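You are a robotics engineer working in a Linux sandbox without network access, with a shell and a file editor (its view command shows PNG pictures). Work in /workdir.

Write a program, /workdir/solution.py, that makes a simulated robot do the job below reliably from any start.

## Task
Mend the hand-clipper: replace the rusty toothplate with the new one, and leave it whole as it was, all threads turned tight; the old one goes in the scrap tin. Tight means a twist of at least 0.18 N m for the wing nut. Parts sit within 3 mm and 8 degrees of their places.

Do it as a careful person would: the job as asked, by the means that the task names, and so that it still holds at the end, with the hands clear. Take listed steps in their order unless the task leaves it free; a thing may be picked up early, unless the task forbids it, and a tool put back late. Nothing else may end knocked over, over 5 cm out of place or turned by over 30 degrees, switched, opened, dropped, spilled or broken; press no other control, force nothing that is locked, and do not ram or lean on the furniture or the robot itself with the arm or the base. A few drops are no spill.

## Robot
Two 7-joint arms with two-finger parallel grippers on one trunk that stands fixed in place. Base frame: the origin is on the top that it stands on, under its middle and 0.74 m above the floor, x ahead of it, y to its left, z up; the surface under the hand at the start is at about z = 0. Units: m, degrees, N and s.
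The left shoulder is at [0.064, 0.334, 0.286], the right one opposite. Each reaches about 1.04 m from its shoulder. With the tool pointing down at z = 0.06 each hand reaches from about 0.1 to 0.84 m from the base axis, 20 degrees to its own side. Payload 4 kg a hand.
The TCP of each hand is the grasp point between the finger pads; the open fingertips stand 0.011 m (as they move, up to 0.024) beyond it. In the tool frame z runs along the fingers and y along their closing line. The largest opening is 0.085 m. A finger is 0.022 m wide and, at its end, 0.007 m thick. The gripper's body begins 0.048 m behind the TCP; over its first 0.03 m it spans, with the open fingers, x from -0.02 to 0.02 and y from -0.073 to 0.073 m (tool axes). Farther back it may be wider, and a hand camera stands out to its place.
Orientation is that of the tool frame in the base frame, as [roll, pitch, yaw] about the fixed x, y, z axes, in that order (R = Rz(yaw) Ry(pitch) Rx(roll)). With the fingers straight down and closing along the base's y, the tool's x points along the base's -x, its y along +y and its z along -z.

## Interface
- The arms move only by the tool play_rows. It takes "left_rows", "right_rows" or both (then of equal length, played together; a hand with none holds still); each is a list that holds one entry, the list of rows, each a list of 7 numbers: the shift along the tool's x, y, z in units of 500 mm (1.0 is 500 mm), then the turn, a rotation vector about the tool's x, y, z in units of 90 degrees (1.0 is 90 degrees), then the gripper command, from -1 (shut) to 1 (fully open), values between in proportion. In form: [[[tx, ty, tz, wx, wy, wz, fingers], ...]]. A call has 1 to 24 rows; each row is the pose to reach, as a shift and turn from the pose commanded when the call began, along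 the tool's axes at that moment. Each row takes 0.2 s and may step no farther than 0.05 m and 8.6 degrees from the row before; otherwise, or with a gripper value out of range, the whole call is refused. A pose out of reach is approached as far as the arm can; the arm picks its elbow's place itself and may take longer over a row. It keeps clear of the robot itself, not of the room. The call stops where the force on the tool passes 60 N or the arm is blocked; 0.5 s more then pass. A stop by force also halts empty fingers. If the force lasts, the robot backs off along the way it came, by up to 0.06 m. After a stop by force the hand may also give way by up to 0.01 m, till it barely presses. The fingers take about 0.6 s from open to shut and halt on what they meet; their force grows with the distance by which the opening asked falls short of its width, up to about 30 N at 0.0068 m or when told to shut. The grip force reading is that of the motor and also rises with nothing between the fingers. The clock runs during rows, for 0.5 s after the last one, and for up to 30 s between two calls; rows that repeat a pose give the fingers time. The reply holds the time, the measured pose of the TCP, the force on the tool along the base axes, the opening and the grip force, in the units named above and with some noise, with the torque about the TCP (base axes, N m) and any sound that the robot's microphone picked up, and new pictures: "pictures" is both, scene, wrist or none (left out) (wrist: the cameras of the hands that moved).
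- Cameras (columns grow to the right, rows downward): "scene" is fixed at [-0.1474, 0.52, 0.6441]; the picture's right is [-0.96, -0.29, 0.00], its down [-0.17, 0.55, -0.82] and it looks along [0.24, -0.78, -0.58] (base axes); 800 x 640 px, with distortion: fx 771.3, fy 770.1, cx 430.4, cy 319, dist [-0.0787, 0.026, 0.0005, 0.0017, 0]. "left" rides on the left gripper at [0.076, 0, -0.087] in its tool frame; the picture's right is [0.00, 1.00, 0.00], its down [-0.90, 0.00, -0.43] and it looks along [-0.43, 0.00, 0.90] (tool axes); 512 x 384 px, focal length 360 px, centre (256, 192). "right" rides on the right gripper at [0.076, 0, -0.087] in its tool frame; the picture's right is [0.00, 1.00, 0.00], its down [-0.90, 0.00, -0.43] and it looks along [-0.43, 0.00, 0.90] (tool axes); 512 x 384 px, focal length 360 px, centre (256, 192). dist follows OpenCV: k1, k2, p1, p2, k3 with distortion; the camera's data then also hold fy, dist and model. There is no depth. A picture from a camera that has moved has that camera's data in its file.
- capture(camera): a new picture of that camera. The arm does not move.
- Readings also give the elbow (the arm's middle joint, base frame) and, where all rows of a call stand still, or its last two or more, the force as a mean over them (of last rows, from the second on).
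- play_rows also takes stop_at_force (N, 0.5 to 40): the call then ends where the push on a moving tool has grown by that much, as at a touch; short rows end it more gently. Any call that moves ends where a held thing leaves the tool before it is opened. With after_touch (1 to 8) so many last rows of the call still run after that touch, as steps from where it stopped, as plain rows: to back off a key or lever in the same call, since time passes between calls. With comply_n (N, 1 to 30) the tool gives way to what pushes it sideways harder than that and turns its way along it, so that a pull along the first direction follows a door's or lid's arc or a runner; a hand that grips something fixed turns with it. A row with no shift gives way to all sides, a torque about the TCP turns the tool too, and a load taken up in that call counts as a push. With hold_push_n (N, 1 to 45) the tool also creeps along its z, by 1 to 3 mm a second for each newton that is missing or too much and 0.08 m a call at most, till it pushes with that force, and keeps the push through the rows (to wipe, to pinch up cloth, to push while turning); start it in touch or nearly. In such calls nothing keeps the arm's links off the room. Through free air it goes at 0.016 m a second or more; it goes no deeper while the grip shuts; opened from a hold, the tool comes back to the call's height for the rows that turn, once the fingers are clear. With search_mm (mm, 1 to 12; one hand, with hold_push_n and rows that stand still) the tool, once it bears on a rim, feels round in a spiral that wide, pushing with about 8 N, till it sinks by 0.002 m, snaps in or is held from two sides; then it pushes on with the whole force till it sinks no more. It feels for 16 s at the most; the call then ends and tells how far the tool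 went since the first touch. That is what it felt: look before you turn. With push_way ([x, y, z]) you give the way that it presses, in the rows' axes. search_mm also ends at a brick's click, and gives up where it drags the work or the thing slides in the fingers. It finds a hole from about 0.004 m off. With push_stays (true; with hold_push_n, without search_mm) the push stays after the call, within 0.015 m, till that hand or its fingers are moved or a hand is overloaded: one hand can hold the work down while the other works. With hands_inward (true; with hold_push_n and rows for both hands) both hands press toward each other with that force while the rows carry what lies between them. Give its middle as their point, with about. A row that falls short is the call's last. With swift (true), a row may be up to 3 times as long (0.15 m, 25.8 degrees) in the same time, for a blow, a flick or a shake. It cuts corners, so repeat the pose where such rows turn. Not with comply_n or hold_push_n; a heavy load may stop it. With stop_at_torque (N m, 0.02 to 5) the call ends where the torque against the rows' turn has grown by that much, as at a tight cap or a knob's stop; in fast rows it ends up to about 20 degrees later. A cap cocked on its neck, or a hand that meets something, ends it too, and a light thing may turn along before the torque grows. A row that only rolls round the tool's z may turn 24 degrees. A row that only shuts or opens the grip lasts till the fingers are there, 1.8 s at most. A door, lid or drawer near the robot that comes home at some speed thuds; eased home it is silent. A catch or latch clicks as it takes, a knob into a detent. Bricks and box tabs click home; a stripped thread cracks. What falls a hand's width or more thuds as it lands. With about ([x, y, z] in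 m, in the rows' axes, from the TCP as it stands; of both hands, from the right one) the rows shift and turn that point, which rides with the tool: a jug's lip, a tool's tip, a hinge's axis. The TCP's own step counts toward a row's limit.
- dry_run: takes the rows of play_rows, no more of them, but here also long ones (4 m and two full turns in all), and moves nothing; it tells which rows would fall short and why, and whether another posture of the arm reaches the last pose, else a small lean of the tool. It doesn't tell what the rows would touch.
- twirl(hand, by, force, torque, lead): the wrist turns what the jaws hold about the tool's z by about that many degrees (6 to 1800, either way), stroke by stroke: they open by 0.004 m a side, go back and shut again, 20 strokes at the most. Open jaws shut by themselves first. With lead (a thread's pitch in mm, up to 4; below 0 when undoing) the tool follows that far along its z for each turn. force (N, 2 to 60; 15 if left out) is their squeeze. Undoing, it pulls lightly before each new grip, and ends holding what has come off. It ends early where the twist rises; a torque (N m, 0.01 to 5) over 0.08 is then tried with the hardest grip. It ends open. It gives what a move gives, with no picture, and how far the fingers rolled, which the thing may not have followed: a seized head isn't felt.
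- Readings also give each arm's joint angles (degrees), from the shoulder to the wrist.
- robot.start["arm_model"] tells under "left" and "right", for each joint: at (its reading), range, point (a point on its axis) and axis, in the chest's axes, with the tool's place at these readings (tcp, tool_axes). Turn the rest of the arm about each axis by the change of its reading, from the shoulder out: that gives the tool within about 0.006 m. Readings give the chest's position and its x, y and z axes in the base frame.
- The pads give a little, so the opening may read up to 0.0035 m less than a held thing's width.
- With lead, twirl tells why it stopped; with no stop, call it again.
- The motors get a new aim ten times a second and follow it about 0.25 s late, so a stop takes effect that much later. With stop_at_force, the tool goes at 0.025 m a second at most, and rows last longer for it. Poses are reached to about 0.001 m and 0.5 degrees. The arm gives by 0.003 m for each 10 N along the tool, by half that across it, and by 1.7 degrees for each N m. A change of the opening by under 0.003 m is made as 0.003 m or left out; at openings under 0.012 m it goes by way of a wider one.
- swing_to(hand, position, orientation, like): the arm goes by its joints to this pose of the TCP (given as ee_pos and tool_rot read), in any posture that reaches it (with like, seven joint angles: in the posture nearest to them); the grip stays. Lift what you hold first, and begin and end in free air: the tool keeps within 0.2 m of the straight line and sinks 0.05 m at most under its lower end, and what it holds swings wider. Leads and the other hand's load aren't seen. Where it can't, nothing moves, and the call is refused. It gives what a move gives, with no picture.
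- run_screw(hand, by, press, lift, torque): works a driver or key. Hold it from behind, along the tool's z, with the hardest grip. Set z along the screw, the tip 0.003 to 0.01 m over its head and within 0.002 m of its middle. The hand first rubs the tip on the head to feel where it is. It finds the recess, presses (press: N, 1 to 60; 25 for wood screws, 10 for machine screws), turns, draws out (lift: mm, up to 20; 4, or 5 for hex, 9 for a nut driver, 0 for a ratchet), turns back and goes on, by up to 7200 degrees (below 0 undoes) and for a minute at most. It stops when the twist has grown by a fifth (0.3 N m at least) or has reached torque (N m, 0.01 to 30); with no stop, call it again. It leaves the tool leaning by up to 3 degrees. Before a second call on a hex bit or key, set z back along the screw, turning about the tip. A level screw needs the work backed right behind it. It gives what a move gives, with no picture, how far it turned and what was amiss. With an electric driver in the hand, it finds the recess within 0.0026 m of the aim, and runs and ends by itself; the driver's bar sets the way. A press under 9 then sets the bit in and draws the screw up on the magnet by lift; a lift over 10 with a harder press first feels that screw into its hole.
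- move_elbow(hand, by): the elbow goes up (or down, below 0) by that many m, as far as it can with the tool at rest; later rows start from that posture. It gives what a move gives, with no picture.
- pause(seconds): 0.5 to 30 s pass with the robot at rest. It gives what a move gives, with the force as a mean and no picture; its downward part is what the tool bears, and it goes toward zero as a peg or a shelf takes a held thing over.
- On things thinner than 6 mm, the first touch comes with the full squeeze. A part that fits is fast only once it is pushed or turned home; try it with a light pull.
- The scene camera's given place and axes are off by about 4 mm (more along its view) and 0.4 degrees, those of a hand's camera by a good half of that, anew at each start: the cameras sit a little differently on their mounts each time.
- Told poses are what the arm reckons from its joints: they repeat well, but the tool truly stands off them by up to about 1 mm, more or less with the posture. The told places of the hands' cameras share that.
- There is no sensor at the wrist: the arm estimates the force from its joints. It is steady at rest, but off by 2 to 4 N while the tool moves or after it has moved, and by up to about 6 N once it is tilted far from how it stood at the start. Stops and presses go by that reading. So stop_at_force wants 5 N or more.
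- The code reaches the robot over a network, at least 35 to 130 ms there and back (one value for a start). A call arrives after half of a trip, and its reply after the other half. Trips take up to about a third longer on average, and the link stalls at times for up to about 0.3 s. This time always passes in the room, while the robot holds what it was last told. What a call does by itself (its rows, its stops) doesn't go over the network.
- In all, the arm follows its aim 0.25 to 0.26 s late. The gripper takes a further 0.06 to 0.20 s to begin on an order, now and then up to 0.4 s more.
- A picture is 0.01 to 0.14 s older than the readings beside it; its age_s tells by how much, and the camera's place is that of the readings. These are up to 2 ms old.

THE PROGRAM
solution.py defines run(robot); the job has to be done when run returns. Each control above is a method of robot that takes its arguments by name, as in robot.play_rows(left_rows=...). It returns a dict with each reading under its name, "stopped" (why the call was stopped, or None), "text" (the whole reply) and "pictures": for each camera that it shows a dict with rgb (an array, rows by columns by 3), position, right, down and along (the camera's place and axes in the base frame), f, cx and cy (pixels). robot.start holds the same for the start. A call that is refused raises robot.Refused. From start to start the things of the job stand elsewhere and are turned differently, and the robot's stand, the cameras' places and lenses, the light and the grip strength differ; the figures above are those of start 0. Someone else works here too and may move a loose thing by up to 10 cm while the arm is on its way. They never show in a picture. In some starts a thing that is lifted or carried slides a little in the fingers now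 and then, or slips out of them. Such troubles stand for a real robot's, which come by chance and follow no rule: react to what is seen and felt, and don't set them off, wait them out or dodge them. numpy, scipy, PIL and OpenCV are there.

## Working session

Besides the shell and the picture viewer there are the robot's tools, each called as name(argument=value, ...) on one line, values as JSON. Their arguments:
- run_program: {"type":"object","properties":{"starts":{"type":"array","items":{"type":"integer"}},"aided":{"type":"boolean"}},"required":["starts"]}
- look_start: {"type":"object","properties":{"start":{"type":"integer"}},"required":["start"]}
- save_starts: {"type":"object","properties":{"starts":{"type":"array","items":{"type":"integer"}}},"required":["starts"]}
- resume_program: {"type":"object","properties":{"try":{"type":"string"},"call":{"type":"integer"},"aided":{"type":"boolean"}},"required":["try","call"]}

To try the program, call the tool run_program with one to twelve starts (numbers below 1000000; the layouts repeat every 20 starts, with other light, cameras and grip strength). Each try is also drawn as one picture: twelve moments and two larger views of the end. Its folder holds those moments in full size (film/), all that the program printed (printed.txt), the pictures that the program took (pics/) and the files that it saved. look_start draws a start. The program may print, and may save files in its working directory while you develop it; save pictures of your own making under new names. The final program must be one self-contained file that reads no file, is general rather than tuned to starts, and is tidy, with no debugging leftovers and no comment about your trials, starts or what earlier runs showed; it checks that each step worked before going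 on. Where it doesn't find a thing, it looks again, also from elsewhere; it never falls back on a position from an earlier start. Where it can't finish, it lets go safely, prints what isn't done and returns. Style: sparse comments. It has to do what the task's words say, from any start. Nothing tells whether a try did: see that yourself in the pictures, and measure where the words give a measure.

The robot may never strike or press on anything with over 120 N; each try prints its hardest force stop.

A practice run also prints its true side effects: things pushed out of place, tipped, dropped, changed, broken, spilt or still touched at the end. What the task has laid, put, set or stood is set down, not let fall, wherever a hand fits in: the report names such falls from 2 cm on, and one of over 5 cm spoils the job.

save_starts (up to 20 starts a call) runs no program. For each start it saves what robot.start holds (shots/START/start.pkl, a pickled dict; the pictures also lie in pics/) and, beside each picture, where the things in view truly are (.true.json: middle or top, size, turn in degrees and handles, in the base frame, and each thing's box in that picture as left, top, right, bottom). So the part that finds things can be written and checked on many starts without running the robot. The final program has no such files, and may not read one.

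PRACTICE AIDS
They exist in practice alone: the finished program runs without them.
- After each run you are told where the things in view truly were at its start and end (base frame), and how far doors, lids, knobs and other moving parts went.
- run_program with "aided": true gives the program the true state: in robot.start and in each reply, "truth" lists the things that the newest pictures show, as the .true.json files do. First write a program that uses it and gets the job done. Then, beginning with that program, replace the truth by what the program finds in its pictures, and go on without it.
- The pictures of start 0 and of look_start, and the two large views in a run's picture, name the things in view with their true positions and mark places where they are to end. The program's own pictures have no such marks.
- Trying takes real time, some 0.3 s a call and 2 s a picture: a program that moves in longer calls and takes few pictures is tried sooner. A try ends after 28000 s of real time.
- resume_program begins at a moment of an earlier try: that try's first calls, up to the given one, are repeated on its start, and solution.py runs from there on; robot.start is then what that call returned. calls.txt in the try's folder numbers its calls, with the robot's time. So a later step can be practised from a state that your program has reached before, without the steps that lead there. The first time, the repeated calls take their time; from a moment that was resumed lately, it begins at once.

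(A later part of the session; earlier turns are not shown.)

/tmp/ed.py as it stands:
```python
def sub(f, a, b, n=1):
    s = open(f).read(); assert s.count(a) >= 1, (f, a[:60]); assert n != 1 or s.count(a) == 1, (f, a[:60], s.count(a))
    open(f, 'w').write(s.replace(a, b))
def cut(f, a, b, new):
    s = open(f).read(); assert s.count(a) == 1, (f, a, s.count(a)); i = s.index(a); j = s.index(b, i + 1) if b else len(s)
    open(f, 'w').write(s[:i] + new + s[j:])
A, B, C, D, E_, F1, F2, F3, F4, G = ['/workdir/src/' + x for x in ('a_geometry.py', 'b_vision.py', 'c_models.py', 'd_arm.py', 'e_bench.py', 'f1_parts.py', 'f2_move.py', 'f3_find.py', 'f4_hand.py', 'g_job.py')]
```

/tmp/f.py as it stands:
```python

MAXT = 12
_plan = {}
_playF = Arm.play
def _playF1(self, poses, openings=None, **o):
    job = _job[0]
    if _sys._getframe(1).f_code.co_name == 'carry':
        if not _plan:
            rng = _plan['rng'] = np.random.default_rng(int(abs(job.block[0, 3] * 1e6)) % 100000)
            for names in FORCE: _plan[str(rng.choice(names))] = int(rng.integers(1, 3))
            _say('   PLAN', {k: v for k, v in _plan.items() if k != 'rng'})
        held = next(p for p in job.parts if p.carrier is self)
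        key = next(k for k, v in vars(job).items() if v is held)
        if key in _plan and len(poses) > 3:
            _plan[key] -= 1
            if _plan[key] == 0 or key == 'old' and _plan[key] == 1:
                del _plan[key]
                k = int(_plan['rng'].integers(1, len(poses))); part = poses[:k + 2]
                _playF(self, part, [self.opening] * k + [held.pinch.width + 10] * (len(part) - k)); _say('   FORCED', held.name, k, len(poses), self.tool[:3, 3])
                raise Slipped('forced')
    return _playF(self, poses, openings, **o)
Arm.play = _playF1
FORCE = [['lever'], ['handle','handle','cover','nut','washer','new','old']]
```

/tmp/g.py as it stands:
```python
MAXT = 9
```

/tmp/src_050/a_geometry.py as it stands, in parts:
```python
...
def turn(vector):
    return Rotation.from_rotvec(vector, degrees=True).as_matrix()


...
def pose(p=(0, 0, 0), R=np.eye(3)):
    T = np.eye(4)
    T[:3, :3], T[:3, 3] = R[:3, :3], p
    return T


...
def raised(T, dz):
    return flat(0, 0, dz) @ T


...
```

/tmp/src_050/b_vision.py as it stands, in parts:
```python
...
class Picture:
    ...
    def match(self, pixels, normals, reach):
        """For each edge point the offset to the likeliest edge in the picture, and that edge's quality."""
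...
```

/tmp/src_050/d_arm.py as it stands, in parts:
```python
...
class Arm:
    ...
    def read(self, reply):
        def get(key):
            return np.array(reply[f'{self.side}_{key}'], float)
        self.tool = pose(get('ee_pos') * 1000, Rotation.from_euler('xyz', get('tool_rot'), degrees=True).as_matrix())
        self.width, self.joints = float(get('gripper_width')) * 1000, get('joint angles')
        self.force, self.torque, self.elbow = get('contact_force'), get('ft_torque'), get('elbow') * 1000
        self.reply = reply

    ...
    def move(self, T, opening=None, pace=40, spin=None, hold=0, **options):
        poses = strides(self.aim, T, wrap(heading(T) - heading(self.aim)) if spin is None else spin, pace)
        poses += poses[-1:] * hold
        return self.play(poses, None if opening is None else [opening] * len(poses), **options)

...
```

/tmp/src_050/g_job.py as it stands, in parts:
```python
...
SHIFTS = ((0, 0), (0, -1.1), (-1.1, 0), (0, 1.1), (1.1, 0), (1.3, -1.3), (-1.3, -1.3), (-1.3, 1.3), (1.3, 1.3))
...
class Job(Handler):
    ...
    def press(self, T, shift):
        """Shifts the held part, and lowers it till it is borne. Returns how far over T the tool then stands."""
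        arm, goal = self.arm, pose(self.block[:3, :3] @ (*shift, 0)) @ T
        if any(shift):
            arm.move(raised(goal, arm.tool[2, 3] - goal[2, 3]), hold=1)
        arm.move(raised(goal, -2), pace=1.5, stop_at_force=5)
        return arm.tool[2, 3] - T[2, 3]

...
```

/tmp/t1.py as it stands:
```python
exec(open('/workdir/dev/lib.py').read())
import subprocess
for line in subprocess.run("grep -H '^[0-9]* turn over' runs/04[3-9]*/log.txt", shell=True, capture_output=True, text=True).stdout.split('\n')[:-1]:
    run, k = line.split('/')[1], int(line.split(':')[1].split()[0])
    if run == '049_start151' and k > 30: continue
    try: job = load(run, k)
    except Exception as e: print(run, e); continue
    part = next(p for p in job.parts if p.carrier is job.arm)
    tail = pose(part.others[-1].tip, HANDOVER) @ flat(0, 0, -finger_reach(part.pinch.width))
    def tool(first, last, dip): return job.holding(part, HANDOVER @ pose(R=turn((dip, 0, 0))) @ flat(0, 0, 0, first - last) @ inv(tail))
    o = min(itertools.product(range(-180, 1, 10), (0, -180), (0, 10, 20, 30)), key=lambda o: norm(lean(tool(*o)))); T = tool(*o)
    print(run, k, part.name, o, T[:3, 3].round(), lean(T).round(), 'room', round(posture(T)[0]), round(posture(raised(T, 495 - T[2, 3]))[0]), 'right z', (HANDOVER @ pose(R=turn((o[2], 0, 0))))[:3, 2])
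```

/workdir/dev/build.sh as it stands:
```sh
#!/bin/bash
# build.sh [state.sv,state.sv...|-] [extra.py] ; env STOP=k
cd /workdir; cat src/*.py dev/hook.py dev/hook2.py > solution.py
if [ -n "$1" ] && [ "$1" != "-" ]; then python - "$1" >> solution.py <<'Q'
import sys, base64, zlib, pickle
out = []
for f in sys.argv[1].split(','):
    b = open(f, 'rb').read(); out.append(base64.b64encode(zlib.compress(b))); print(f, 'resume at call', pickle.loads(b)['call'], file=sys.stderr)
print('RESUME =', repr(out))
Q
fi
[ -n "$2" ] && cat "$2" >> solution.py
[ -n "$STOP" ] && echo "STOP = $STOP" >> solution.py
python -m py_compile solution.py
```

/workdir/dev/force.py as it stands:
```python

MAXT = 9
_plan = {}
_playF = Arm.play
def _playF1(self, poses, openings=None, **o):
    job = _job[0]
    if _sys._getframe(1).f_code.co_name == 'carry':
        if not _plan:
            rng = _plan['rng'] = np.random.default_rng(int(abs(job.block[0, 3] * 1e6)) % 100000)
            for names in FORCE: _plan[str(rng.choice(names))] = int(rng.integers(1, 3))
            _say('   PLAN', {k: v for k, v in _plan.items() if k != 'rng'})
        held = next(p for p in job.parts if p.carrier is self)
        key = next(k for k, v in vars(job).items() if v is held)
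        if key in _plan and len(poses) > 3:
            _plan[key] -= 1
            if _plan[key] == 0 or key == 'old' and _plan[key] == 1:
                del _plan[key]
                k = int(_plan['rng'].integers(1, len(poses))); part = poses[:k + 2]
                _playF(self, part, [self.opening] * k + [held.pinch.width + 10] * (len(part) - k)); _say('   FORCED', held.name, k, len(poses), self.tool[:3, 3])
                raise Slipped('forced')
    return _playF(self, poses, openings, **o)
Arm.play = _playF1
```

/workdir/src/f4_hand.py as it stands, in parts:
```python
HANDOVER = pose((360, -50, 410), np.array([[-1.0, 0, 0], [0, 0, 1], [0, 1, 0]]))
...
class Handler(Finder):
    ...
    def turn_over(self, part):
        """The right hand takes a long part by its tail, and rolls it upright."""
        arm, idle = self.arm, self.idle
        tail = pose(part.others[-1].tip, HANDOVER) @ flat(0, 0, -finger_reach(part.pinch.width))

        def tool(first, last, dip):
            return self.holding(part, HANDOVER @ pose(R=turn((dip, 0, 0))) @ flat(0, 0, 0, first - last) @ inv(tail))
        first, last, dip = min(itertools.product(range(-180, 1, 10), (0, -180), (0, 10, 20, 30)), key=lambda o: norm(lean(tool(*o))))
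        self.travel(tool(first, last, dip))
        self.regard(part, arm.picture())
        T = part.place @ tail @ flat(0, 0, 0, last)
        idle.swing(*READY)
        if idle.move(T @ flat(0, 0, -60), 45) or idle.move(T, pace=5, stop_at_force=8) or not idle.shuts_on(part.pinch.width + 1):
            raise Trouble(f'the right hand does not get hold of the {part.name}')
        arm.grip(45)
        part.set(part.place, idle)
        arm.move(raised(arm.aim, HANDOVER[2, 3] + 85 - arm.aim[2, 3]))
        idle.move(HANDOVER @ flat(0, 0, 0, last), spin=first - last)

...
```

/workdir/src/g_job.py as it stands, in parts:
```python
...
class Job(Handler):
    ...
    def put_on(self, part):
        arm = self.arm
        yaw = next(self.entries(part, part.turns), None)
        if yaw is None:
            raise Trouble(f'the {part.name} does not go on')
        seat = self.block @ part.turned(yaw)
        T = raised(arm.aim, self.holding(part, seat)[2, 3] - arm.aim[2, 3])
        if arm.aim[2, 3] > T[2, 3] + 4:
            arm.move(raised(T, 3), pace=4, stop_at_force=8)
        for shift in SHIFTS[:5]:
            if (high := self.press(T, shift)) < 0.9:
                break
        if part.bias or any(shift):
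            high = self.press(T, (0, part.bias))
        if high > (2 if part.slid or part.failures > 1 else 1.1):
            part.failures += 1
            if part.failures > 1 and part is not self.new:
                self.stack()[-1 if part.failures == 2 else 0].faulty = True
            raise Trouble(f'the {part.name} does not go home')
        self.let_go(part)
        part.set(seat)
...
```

```bash
cd /workdir; cat > /tmp/e1.py <<'Q'
exec(open('/tmp/ed.py').read())
sub(F4, "        arm.move(raised(arm.aim, HANDOVER[2, 3] + 85 - arm.aim[2, 3]))\n",
"        arm.move(pose((*arm.aim[:2, 3], HANDOVER[2, 3] + 85), turn((-10, 0, 0)) @ arm.aim[:3, :3]))\n")
Q
python /tmp/e1.py; sed -i 's/round(posture(raised(T, 495 - T\[2, 3\]))\[0\])/round(posture(pose((*T[:2, 3], 495), turn((-10, 0, 0)) @ T[:3, :3]))[0])/' /tmp/t1.py; python /tmp/t1.py; ls runs/049_start151/state30.sv runs/049_start141/state19.sv; cat dev/dry.py | head -50
```

```text
044_start132 42 finger lever (-180, 0, 0) [374.  43. 431.] [ 0. -3.  0.] room 78 60 right z [0. 1. 0.]
045_start138 29 finger lever (-180, 0, 0) [375.  43. 431.] [ 1. -0.  0.] room 61 41 right z [0. 1. 0.]
049_start141 19 finger lever (-90, -180, 20) [360.  40. 415.] [ 5. -2.  0.] room 70 36 right z [ 0.    0.94 -0.34]
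049_start144 12 finger lever (-90, 0, 0) [360.  50. 415.] [-19.  -0.   0.] room 157 118 right z [0. 1. 0.]
049_start146 13 finger lever (-70, -180, 0) [364.  43. 445.] [-2. -3.  0.] room 72 67 right z [0. 1. 0.]
049_start148 33 finger lever (-90, 0, 0) [360.  49. 415.] [-19.   1.   0.] room 151 113 right z [0. 1. 0.]
049_start150 27 finger lever (-180, 0, 0) [374.  43. 432.] [-0. -2.  0.] room 75 56 right z [0. 1. 0.]
049_start151 30 finger lever (-90, -180, 30) [360.  35. 398.] [ 7. -1.  0.] room 70 20 right z [ 0.    0.87 -0.5 ]
049_start153 13 finger lever (-90, 0, 0) [360.  43. 417.] [1. 0. 0.] room 75 42 right z [0. 1. 0.]
runs/049_start141/state19.sv
runs/049_start151/state30.sv
exec(open('/workdir/dev/lib.py').read())
def dry(r, verbose=False, tweak=None):
    global fit, imprint
    job = load(r, 1); P = [pk(f) for f in sorted(glob.glob(f'/workdir/runs/{r}/*.pk'))[:12]]
    T, pts = leaflet_pts(truth(P)['clipper leaflet']); X = apply(T, pts)
    from scipy.spatial import cKDTree; tree = cKDTree(X)
    arm = job.arm; real = arm.play
    def play(poses, openings=None, **o):
        who = sys._getframe(2).f_code.co_name
        up = {'set_down': 7, 'press': 2, 'entries': 11 if job.nut.carrier else 0}.get(who, 0) if o.get('stop_at_force') == 5 else 0
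        real([raised(P, up) for P in poses], openings)
        if openings and openings[-1] == 0: arm.width = job.cur.pinch.width - 0.7
        return 'touch' if up else None
    arm.play = play; job.limber = arm.raise_elbow = lambda: None; arm.picture = lambda: None; arm.twist = lambda: 0
    job.spot = lambda *a: True; job.regard = job.sight = lambda *a: None; job.showing = lambda *a: None; job.sprung = lambda *a: True; job.find_tin = lambda *a: True
    def check_tin(): job.view(job.tin[:3, 3], 260); job.scrapped = True
    job.check_tin = check_tin
    job.comes_off = lambda: job.nut.fitted
    def tighten():
        job.grasp_nut(job.window()); job.tight = True; job.let_go(job.nut); job.nut.set(job.block)
    job.tighten = tighten
    fit = lambda shape, T, *a, **k: (T, 1); imprint = lambda s, *a: s
    if tweak: tweak(job)
    out = []; t0 = time.time()
    for k in range(60):
        step = job.next_step()
        if not step: break
        job.cur = step[2] if len(step) > 2 else job.nut; n = len(job.path); arm.joints[6] = posture(arm.aim)[1]
        ok = job.attempt(*step); path = job.path[n:]
        gap = min(tree.query(apply(P, hand_points(40)))[0].min() for P in path[::2]) if path else 99
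        out.append((step[0], ok, gap, max([P[2, 3] for P in path] or [0]), max([strain(P) for P in path] or [0])))
        if verbose: print(k, *[round(v) if isinstance(v, float) else v for v in out[-1]], job.cur.middle.round(), 'tilt %.0f' % tilt_of(job.cur.place), 'lean', lean(arm.aim).round(), 'h %.0f' % heading(arm.aim))
    print(r, 'steps', len(out), 'troubles', sum(not o[1] for o in out), 'gap %.0f' % min(o[2] for o in out), min(out, key=lambda o: o[2])[0], '| top', [round(o[3]) for o in out if 'lay' in o[0] or 'put on' in o[0]], 'strain %.0f' % max(o[4] for o in out), 'cpu %.0f' % (time.time() - t0))
    return job
if __name__ == '__main__' and len(sys.argv) > 1:
    for r in sys.argv[1:]: dry(r, len(sys.argv) == 2)
```

```bash
cd /workdir; python - <<'Q' > /tmp/layouts.txt
import glob, re
by = {}
for f in sorted(glob.glob('runs/0[34]*/state01.sv')):
    r = f.split('/')[1]
    if len(glob.glob(f'runs/{r}/*.pk')) > 12 and int(r[:3]) >= 37: by[int(r.split('start')[1]) % 20] = r
print(' '.join(by[k] for k in sorted(by)))
Q
cat /tmp/layouts.txt; export OMP_NUM_THREADS=1; time (cat /tmp/layouts.txt | xargs -n 10 -P 2 python dev/dry.py 2>&1 | cut -c1-170)
```

```text
044_start120 049_start141 049_start142 049_start143 049_start144 044_start125 049_start146 044_start127 049_start148 044_start129 049_start150 049_start151 044_start132 049_start153 049_start154 044_start135 049_start156 044_start137 049_start158 044_start139
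044_start120 steps 26 troubles 0 gap 49 lay the washer aside | top [119, 118, 120, 118, 118, 122, 118, 118, 124, 138, 130] strain 13 cpu 23
049_start141 steps 26 troubles 0 gap 40 put on the finger lever | top [119, 118, 120, 118, 118, 122, 118, 118, 124, 138, 130] strain 8 cpu 22
049_start142 steps 28 troubles 0 gap 20 put on the wing nut | top [119, 118, 162, 200, 118, 90, 122, 118, 200, 158, 138, 130] strain 120 cpu 16
049_start143 steps 26 troubles 0 gap 55 pick up the thumb handle | top [119, 118, 120, 118, 118, 122, 118, 118, 124, 138, 130] strain 10 cpu 21
049_start144 steps 26 troubles 0 gap 36 lay the head cover aside | top [119, 118, 120, 130, 118, 122, 118, 130, 124, 138, 130] strain 10 cpu 12
044_start125 steps 26 troubles 0 gap 28 pick up the thumb handle | top [119, 118, 120, 118, 118, 122, 118, 118, 124, 138, 130] strain 12 cpu 20
049_start146 steps 26 troubles 0 gap 68 pick up the finger lever | top [119, 118, 120, 118, 118, 122, 118, 118, 124, 138, 130] strain 6 cpu 16
044_start127 steps 26 troubles 0 gap 20 pick up the thumb handle | top [119, 118, 120, 118, 118, 122, 118, 118, 124, 138, 130] strain 6 cpu 19
049_start148 steps 28 troubles 0 gap 23 lay the head cover aside | top [119, 118, 120, 147, 118, 158, 122, 118, 146, 124, 138, 130] strain 14 cpu 18
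044_start129 steps 28 troubles 0 gap 40 pick up the head cover | top [119, 118, 120, 118, 118, 158, 122, 118, 118, 124, 138, 130] strain 14 cpu 14
049_start150 steps 28 troubles 0 gap 20 lay the new toothplate aside | top [119, 118, 120, 118, 118, 70, 122, 118, 118, 124, 138, 130] strain 12 cpu 21
049_start151 steps 26 troubles 0 gap 42 pick up the finger lever | top [119, 118, 120, 118, 118, 122, 118, 118, 124, 138, 130] strain 14 cpu 20
044_start132 steps 26 troubles 0 gap 31 put on the finger lever | top [119, 118, 120, 118, 118, 122, 118, 118, 124, 138, 130] strain 10 cpu 15
049_start153 steps 26 troubles 0 gap 24 put on the thumb handle | top [119, 118, 120, 118, 118, 122, 118, 118, 124, 138, 130] strain 8 cpu 21
049_start154 steps 26 troubles 0 gap 32 lay the finger lever aside | top [119, 118, 120, 122, 118, 122, 118, 118, 124, 138, 130] strain 11 cpu 17
044_start135 steps 28 troubles 0 gap 21 lay the thumb handle aside | top [120, 118, 120, 118, 120, 68, 122, 118, 118, 124, 138, 130] strain 14 cpu 17
049_start156 steps 26 troubles 0 gap 51 lay the finger lever aside | top [119, 118, 120, 118, 118, 122, 118, 118, 124, 138, 130] strain 12 cpu 16
044_start137 steps 28 troubles 0 gap 31 pick up the thumb handle | top [119, 118, 120, 118, 118, 68, 122, 118, 118, 124, 138, 130] strain 12 cpu 15
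049_start158 steps 28 troubles 0 gap 19 pick up the thumb handle | top [119, 118, 120, 118, 118, 62, 122, 118, 118, 124, 138, 130] strain 10 cpu 21
044_start139 steps 28 troubles 0 gap 30 lay the washer aside | top [119, 118, 120, 136, 118, 255, 239, 118, 140, 124, 138, 130] strain 15 cpu 25
real	3m10.109s
user	6m7.053s
sys	0m0.576s
```

```bash
cd /workdir; STOP=38 dev/build.sh runs/049_start151/state30.sv /tmp/g.py
```

```text
runs/049_start151/state30.sv resume at call 407
```

resume_program(try="049_start151", call=407, aided=true)

```text
start 151: the program ran to its end; ended at 900 s after 102 calls; force stops 0; side effects: none; picture: runs/051_start151/film.png
truly, at the start (base frame, m): new toothplate middle [0.168, -0.099, 0.007], turned 103.0 degrees; thumb handle middle [0.222, -0.279, 0.044], turned 0.0 degrees; finger lever middle [0.253, -0.274, 0.047], turned 0.0 degrees; head cover middle [0.24, -0.216, 0.051], turned 0.0 degrees; brass washer middle [0.24, -0.215, 0.066], turned 0.0 degrees; wing nut middle [0.24, -0.215, 0.079], turned 0.0 degrees; rusty toothplate middle [0.24, -0.193, 0.042], turned 0.0 degrees; scrap tin top [0.248, 0.017, 0.004], turned 151.0 degrees; clipper leaflet middle [0.536, -0.256, 0.133], turned -86.0 degrees; scrap tin middle [0.248, 0.017, 0.012], turned 151.0 degrees
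truly, at the end (base frame, m): new toothplate middle [0.24, -0.193, 0.042], turned 0.0 degrees; thumb handle middle [0.222, -0.279, 0.043], turned 1.0 degrees; finger lever middle [0.252, -0.273, 0.047], turned -1.0 degrees; coil spring middle [0.118, -0.2, 0.006], turned 176.0 degrees; head cover middle [0.358, -0.212, 0.011], turned 1.0 degrees; brass washer middle [0.14, -0.176, 0.004], turned 0.0 degrees; wing nut middle [0.236, -0.104, 0.01], turned 159.0 degrees; rusty toothplate middle [0.249, 0.017, 0.011], turned 0.0 degrees; scrap tin top [0.249, 0.017, 0.004], turned 151.0 degrees; clipper leaflet middle [0.536, -0.256, 0.133], turned -86.0 degrees; scrap tin middle [0.249, 0.017, 0.012], turned 151.0 degrees
put on the finger lever: the finger lever does not go home
stopped at 38
```

```bash
cd /workdir; grep -v "truth\|None at\|block 0\|askew\|comes_off" runs/051_start151/log.txt | cut -c1-200 | head -70
```

```text
30 turn over the finger lever | call 408 t 743 cpu 1
      regard #90 finger lever still 0.57 slid 0.64 d [-0.75 -0.09  1.37] [ 0.   -0.11  0.2 ]  true-est [-0.4  0.1 -1.4] tilt 89
   t768 turn_over #90 finger lever (327.9 90.4 362.9 y0.1 t0.3) w45.2 None  
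31 take back the finger lever | call 419 t 768 cpu 1
   t774 spot #91 finger lever (328.3 90.5 362.9 y-0.1 t0.3) w60.4 True  score 0.54
   t785 take_back #92 finger lever (328.1 90.4 362.9 y0.1 t0.0) w9.6 None  
32 lay the finger lever aside | call 434 t 785 cpu 2
   t802 parking #92 finger lever (328.1 89.8 362.9 y-0.1 t0.0) w9.6 (343.2 99.5 -41.5 y0.1 t0.0)  
      regard #93 finger lever still 0.51 slid 0.67 d [ 0.06  0.19 -0.73] [-0.12 -0.85  0.38] SLID true-est [-0.4  1.1 -1.2] tilt 0
      play {'stop_at_force': 5} touch at [361.5  51.6  25.7] goal [360.68  51.55  18.09] F [-0.4 -1.7  0.4] tq [ 0.18 -0.1   0.05] q7 -126.6 []
   t811 set_down #93 finger lever (343.2 99.5 -41.5 y0.1 t0.0) w20.1 None  
   t812 spot #94 finger lever (344.4 100.2 -41.5 y0.1 t0.0) w20.1 True  score 0.62
33 pick up the finger lever | call 442 t 812 cpu 3
   t816 spot #95 finger lever (344.2 100.4 -41.5 y0.1 t0.0) w85.1 True  score 0.62
   t825 pick #96 finger lever (344.4 99.9 -28.9 y0.7 t0.1) w9.6 None  score 0.55
34 put on the finger lever | call 452 t 825 cpu 4
      regard #97 finger lever still 0.66 slid 0.67 d [-0.04 -0.02  0.14] [-0.13 -0.08  0.14]  true-est [-1.1  0.2 -0.7] tilt 0
      regard #98 finger lever still 0.65 slid 0.66 d [-0.03 -0.02  0.15] [-0.09  0.    0.14]  true-est [-1.1  0.   0.3] tilt 0
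      play {'stop_at_force': 5} touch at [ 257.4 -262.9   71. ] goal [ 257.57 -262.97   65.5 ] F [-0.5 -2.8  2.2] tq [ 0.52 -0.19  0.11] q7 -168.4 []
   t839 press #98  w9.6 3.50  
      play {'stop_at_force': 5} touch at [ 257.6 -263.9   71.1] goal [ 257.57 -264.07   65.5 ] F [ 0.5 -3.2  0.8] tq [ 0.63 -0.02  0.07] q7 -168.4 []
   t842 press #98  w9.6 3.60  
      play {'stop_at_force': 5} touch at [ 256.9 -263.4   70.5] goal [ 256.47 -262.97   65.5 ] F [-0.2 -4.4 -0.6] tq [ 0.55 -0.11  0.03] q7 -168.4 []
   t844 press #98  w9.6 3.00  
      play {'stop_at_force': 5} touch at [ 257.9 -262.8   69.6] goal [ 257.57 -261.87   65.5 ] F [-0.6 -5.1  0.3] tq [ 0.53 -0.13  0.08] q7 -168.2 []
   t847 press #98  w9.6 2.10  
      play {'stop_at_force': 5} touch at [ 258.2 -263.3   69.3] goal [ 258.67 -262.97   65.5 ] F [ 0.1 -3.1 -0.5] tq [0.42 0.02 0.09] q7 -168.3 []
   t849 press #98  w9.6 1.80  
      play {'stop_at_force': 5} touch at [ 258.2 -263.2   68.6] goal [ 257.57 -262.97   65.5 ] F [ 0.6 -3.6 -1.1] tq [0.48 0.06 0.09] q7 -168.3 []
   t851 press #98  w9.6 1.10  
   TROUBLE Trouble('the finger lever does not go home') call 471 at (258.2 -263.2 68.6 y-73.1 t179.7) tion.py", line 1705, in put_on
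35 lay the finger lever aside | call 472 t 854 cpu 5
   t855 parking #98 finger lever (241.5 -215.7 60.8 y-0.1 t0.2) w9.6 (362.9 1.8 -41.5 y-30.1 t0.0)  
      regard #99 finger lever still 0.58 slid 0.69 d [-0.11  0.03  0.02] [0.18 1.27 0.15]  true-est [-0.5  0.1 -0.2] tilt 1
      play {'stop_at_force': 5} touch at [354.8 -49.6  25.7] goal [353.61 -48.22  19.  ] F [-1.  -2.4  2.5] tq [ 0.46 -0.23  0.08] q7 -119.3 []
   t864 set_down #99 finger lever (362.9 1.8 -41.5 y-30.1 t0.0) w20.1 None  
   t865 spot #100 finger lever (364.4 0.6 -41.5 y-30.3 t0.0) w20.1 True  score 0.59
36 pick up the finger lever | call 480 t 865 cpu 7
   t868 spot #101 finger lever (364.6 0.8 -41.5 y-30.4 t0.0) w85.1 True  score 0.61
   t880 pick #102 finger lever (365.0 0.5 -29.3 y-30.3 t0.1) w9.6 None  score 0.57
37 put on the finger lever | call 492 t 880 cpu 8
      regard #103 finger lever still 0.59 slid 0.61 d [-0.06 -0.06  0.42] [-0.07 -0.53  0.02]  true-est [-0.9  1.1 -0.7] tilt 0
      regard #104 finger lever still 0.57 slid 0.60 d [-0.08 -0.07  0.52] [-0.   -0.53  0.  ]  true-est [-0.9  1.9 -0.5] tilt 0
   t896 press #104  w9.6 -0.48  
   t900 spot #105 finger lever (240.1 -214.5 0.0 y-0.3 t0.0) w85.1 True  score 0.60
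   t900 sprung #105  w85.1 True  
```

```bash
cd /workdir; python - <<'Q'
import glob, re, collections
tot = collections.Counter(); 
for f in sorted(glob.glob('runs/03[5-9]*/log.txt') + glob.glob('runs/04*/log.txt')):
    txt = open(f).read()
    for blk in re.split(r'\n(?=\d+ )', txt):
        m = re.match(r'(\d+) put on the (.*?) \|', blk)
        if not m or 'nut' in m.group(2): continue
        pr = re.findall(r'press #\d+\s+w[\d.]+ (-?[\d.]+)', blk)
        if not pr: continue
        tot[m.group(2)] += 1
        bad = 'does not go home' in blk
        if len(pr) > 2 or bad:
            rg = re.findall(r'regard.*?d \[(.*?)\] \[(.*?)\] (SLID)? ?true-est \[(.*?)\] tilt (\d+)', blk)
            F = re.findall(r"5} touch.*?F \[(.*?)\]", blk)
            print(f.split('/')[1], m.group(1), m.group(2)[-6:], 'BAD' if bad else '', ' '.join(pr), '|', ''.join('S' if r[2] else '-' for r in rg), 'err', re.sub(r'\s+', ' ', rg[-1][3]) if rg else '', 'tilt', rg[-1][4] if rg else '', 'F', re.sub(r'\s+', ' ', F[0]) if F else '', '/', re.sub(r'\s+', ' ', F[-1]) if F else '')
print(tot)
Q
```

```text
035_start60 18  lever  3.55 3.45 2.75 1.85 1.35 0.85 | -- err -0.2 0.6 -0.1 tilt 0 F  0.5 -1.6 1.7 / -1.5 -0.5 0. 
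035_start68 20 handle  1.93 1.33 0.43 0.33 | -- err  0.1 1.4 -0.5 tilt 0 F -1.4 -0.5 2.5 / -0.9 -1.2 2.3
035_start73 18  lever BAD 4.88 4.98 5.28 5.18 4.98 4.98 | S- err -0.2 1.7 0.3 tilt 1 F -2.1 -3.5 1.7 / -4. -1.8 3.9
035_start74 16 handle  0.91 0.31 0.41 | -- err 0.1 1.7 0.1 tilt 0 F  / 
035_start74 18  lever BAD 3.34 3.24 3.24 3.24 2.14 1.34 | -- err 0.2 0.9 0.1 tilt 0 F 0.2 0.4 2.  / 1.9 0.6 1.5
037_start81 22 washer  3.59 3.59 -0.81 -0.81 | S- err 1.1 1.2 0.9 tilt 0 F 0.2 0.1 2.3 / -0.1 1.7 1.9
037_start82 18 handle BAD 1.64 1.84 1.64 1.44 1.64 1.54 | -- err -0.1 1.4 -1.3 tilt 2 F -1.4 0.7 2.  / -1.2 0.9 1. 
037_start82 27  cover  9.46 9.46 9.56 -0.04 -0.04 | -- err  0.3 -0.4 0.5 tilt 0 F -1.1 0.3 1.3 / -1. 0.4 0.4
037_start84 25  cover  8.96 8.86 9.16 -0.44 -0.54 | -- err  0.7 -0.1 0.2 tilt 0 F -1.8 0. 1.  / -1.3 -0.1 1.1
037_start99 20  lever  3.96 3.86 3.36 2.36 0.76 0.36 | -- err  0.2 1.3 -0.7 tilt 0 F -1.1 -1.6 0.5 / -0.5 -0.3 -0.4
039_start90 29  lever  3.47 3.47 0.27 -0.43 | -- err -0.1 0.8 0.2 tilt 0 F 0.5 1.4 0.6 /  1.6 0.4 -0.3
043_start104 25 hplate  1.10 1.10 1.20 1.30 1.20 1.30 | -S-- err -1.2 -0.3 -0.  tilt 6 F -0.8 1.1 1.2 / -1.3 1. 2.2
043_start113 35  cover BAD 11.90 11.90 11.80 11.90 11.60 11.40 | -- err  0.2 -0.6 0.4 tilt 0 F 1. 0.9 2.1 / 0.5 0.2 0.6
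043_start113 38  cover BAD 11.77 11.97 11.77 11.77 11.97 11.97 | -- err -0.4 -0.7 -0.1 tilt 0 F 0.7 0.7 2.  / -0.3 -1.1 0.7
043_start119 28  cover  9.39 9.29 9.29 -0.21 -0.41 | -- err 0.3 1. 0.4 tilt 0 F -0.2 -0.9 0.3 / -0.6 -0.5 0.6
044_start120 34  lever BAD 7.99 7.69 7.89 7.99 2.89 1.99 | -- err  0.4 0.3 -0.5 tilt 0 F  0.6 -1.7 0.3 /  0.4 -0.1 -1.6
044_start132 46  lever BAD 4.05 3.85 2.45 1.85 1.35 1.25 | -- err  0.3 0.5 -0.3 tilt 0 F 1.6 0.8 1.5 / 0. 1.9 0.1
044_start137 27  lever BAD 1.78 1.58 1.78 1.68 1.78 1.68 | -- err -0.1 0.6 -0.3 tilt 0 F -0.8 -0.9 -0.6 / -2.2 -2.3 0.3
049_start144 27  lever  3.74 2.24 2.34 1.54 1.34 1.04 | -- err -0.6 0.8 -0.1 tilt 0 F  0.4 -0.1 2.8 / -0.4 0.9 -0.2
049_start148 23 handle BAD 2.61 2.31 2.51 2.41 2.51 2.51 | -- err -0.9 2. -2.7 tilt 3 F 0.1 0.7 1.7 / -0.8 1.4 0.1
049_start148 37  lever  3.65 3.55 2.75 2.05 0.85 0.65 | -- err -0.6 1.7 -0.5 tilt 0 F 0.4 0.9 1.3 /  0.4 -0.1 2.2
049_start153 31  cover  9.62 9.52 9.42 -0.38 -0.38 | -- err -0. 0.5 -0.7 tilt 0 F -0.6 0.5 0.2 / -0.5 1.2 -0.7
Counter({'thumb handle': 50, 'new toothplate': 49, 'finger lever': 49, 'head cover': 37, 'washer': 35, 'spring': 12})
```

```bash
cd /workdir; cat src/c_models.py; python - <<'Q'
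import glob, re, collections
for f in sorted(glob.glob('runs/03[5-9]*/log.txt') + glob.glob('runs/04*/log.txt')):
    txt = open(f).read()
    for blk in re.split(r'\n(?=\d+ )', txt):
        m = re.match(r'(\d+) put on the (finger lever) \|', blk)
        if not m: continue
        pr = re.findall(r'press #\d+\s+w[\d.]+ (-?[\d.]+)', blk)
        sp = re.findall(r'spot #\d+ finger lever \((.*?)\)', blk)
        if pr: print(f.split('/')[1][-7:], pr[0], len(pr), sp[-1].split()[3] if sp else '', end=' | ')
Q
```

```text
def bore(x, y, r, z0, z1):
    return [circle(x, y, z1, r, 16), circle(x, y, z0, r, 16)[::-1]]


def slab(half, y0, y1, z0, z1):
    return box(-half, half, y0, y1, z0, z1)


# The clipper's parts are drawn as assembled: origin on the table under the stud, y toward the teeth.
STUD_TOP, PIN_TOP = 78.0, 41.0
BLOCK = Shape(
    [slab(54.5, -143.8, 49.5, 0, 30), slab(24.1, -28.1, 24.7, 30, 35), slab(24.1, 23, 36.1, 30, 34.3),
     *pair(box(22.2, 43.8, -25.9, 1.9, 30, 37)), box(18, 43.8, -111.7, -94.2, 30, 41.5), box(-43.8, -18, -111.7, -94.2, 30, 35),
     cylinder(0, 0, 2.9, 35, STUD_TOP, 12), *pair(cylinder(14, 16.8, 1.8, 35, PIN_TOP, 8)), cylinder(-9.9, -19.3, 1.8, 35, PIN_TOP, 8)],
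    [circle(x, y, 30.3, 3.7, 16) for x in (-46, 46) for y in (38, -132)] + [circle(x, -12, 38.6, 3.8, 16) for x in (-34, 34)], step=2.5)
PLATE = Shape(
    [slab(21.1, 9.1, 24.9, 35, 37.7), slab(21.1, 24.9, 33.5, 35, 37.3), slab(5.7, 13.4, 23.3, 37.7, 49)],
    bore(14, 16.8, 2.8, 35, 37.7) + bore(-14, 16.8, 2.8, 35, 37.7))
HANDLE = Shape(
    [cylinder(0, 0, 9.2, 35, 40.8), slab(8, 4.5, 12.4, 38.5, 40.8), box(-16.9, 3.1, -34.2, -7.8, 35, 40.8),
     box(-16.9, -13.4, -26.1, -15.5, 40.8, 51.4),
     *rod([(-9.6, -31), (-16.9, -54.5), (-25.9, -80), (-30.9, -105.2), (-30.1, -127.4), (-25.9, -141.8)], 40.4, 4.45, 5.4),
     *rod([(-26, -70.3), (-34.8, -67.6), (-42.1, -58.4)], 40.9, 2.3)],
    bore(0, 0, 3.3, 35, 40.8) + bore(-10, -19.3, 2.6, 35, 40.8))
LEVER = Shape(
    [cylinder(0, 0, 10.1, 41.5, 47.9), *pair(box(7.2, 10.5, 3, 22.3, 41.5, 47.9)), box(-12.3, 16.6, -29.5, -8.2, 41.5, 44.5),
     slab(10.5, -13.5, -11.4, 44.5, 49), slab(10.5, -29.7, -27.5, 44.5, 49), box(13, 17.1, -26.1, -15.2, 44.5, 51.4),
     *rod([(11.6, -30), (19.2, -54.5), (28.2, -80), (33.1, -105.1), (32, -126.9), (28.1, -140)], 46.9, 4.45, 5.4)],
    bore(0, 0, 3.3, 41.5, 47.9))
SPRING = Shape([cylinder(0, 0, 5.3, -11.3, 11.3, 16)[:, ::-1] + (0, -20.5, 50.5)])
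SPRING.sharp[:] = False  # it is seen by its outline alone
COVER = Shape(
    [slab(21.5, -30, 26.9, 57.7, 62), *pair(box(18.8, 21.5, -30, 26.9, 40, 57.7)), slab(18.8, 24.5, 26.9, 40, 57.7), cylinder(0, 0, 8, 48, 57.7)],
    bore(0, 0, 3.5, 48, 62) + [np.array([(-7, 14.3, 62), (7, 14.3, 62), (0, 23.8, 62)])])
WASHER = Shape([cylinder(0, 0, 10.2, 62, 69.8)], bore(0, 0, 3, 62, 69.8))
WING = [(6, 71.8), (13.7, 76), (16.1, 84.7), (15.6, 88.6), (9.1, 87.1), (6.2, 78.9)]
NUT = Shape([cylinder(0, 0, 7.2, 70, 78.9), *pair(np.array([(x, y, z) for x, z in WING for y in (-2, 2)]))], bore(0, 0, 3.1, 70, 78.9))
CLIPPER = Shape(BLOCK.solids[:6] + COVER.solids[:1] + HANDLE.solids[4:9] + LEVER.solids[7:], step=6)
TIN = Shape([slab(53, -41, 41, 0, 4), *pair(box(50, 55, -42.5, 42.5, 0, 24)), *pair(slab(55, 38, 42.5, 0, 24), 1)], step=4)
start60 3.55 6 y-0.1 | start62 -0.11 1 y0.1 | start64 0.01 1 y-0.1 | start66 -0.06 1 y-0.2 | start67 -0.02 1 y-0.0 | start68 0.58 1 y-0.4 | start69 0.20 1 y45.1 | start72 0.47 1 y0.4 | start73 4.88 6  | start73 -0.23 1 y0.2 | start74 3.34 6  | start74 -0.27 1 y-0.2 | start78 0.20 1 y0.1 | start80 -0.11 1 y-0.1 | start81 -0.29 1 y0.1 | start82 -0.19 1 y-0.0 | start83 0.46 1 y0.3 | start84 -0.24 1 y0.2 | start86 0.20 1 y0.5 | start88 -0.07 1 y0.1 | start89 0.07 1 y45.2 | start91 0.67 1 y-0.1 | start99 3.96 6 y-0.1 | start90 3.47 4 y-0.5 | start80 -0.17 1 y0.0 | tart101 -0.26 1 y0.0 | tart104 -0.46 1 y0.4 | tart113 0.22 1 y0.1 | tart113 0.10 1 y0.3 | tart119 0.66 1 y0.0 | tart120 7.99 6  | tart120 -0.12 1 y-0.2 | tart127 -0.34 1 y0.0 | tart129 -0.08 1 y45.4 | tart132 4.05 6  | tart132 0.02 1 y0.7 | tart134 -1.16 1 y-0.1 | tart135 0.13 1 y-0.1 | tart137 1.78 6  | tart137 0.25 1 y-0.2 | tart139 -0.29 1 y-0.5 | tart142 -0.01 1 y0.2 | tart143 -0.11 1 y0.3 | tart144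 3.74 6 y-0.2 | tart148 3.65 6 y0.2 | tart150 -0.04 1 y0.5 | tart153 -0.32 1 y-0.2 | tart156 0.15 1 y-0.1 | tart158 0.09 1 y-0.3 | 
```

```bash
cd /workdir; cat > /tmp/e1.py <<'Q'
exec(open('/tmp/ed.py').read())
sub(G, '''        for shift in SHIFTS[:5]:
            if (high := self.press(T, shift)) < 0.9:
                break
''', '''        highs = []
        for shift in SHIFTS[:5] * 3:
            highs.append(high := self.press(T, shift))
            if high < 0.9 or len(highs) > 4 and high > highs[-5] - 0.5:
                break
''')
Q
python /tmp/e1.py; (cat dev/force.py | sed 's/MAXT = 9/MAXT = 12/'; echo "FORCE = [['lever'], ['handle','handle','cover','nut','washer','new','old']]") > /tmp/f.py; dev/build.sh - /tmp/f.py; cp -r src /tmp/src_052
```

```text
(no output)
```

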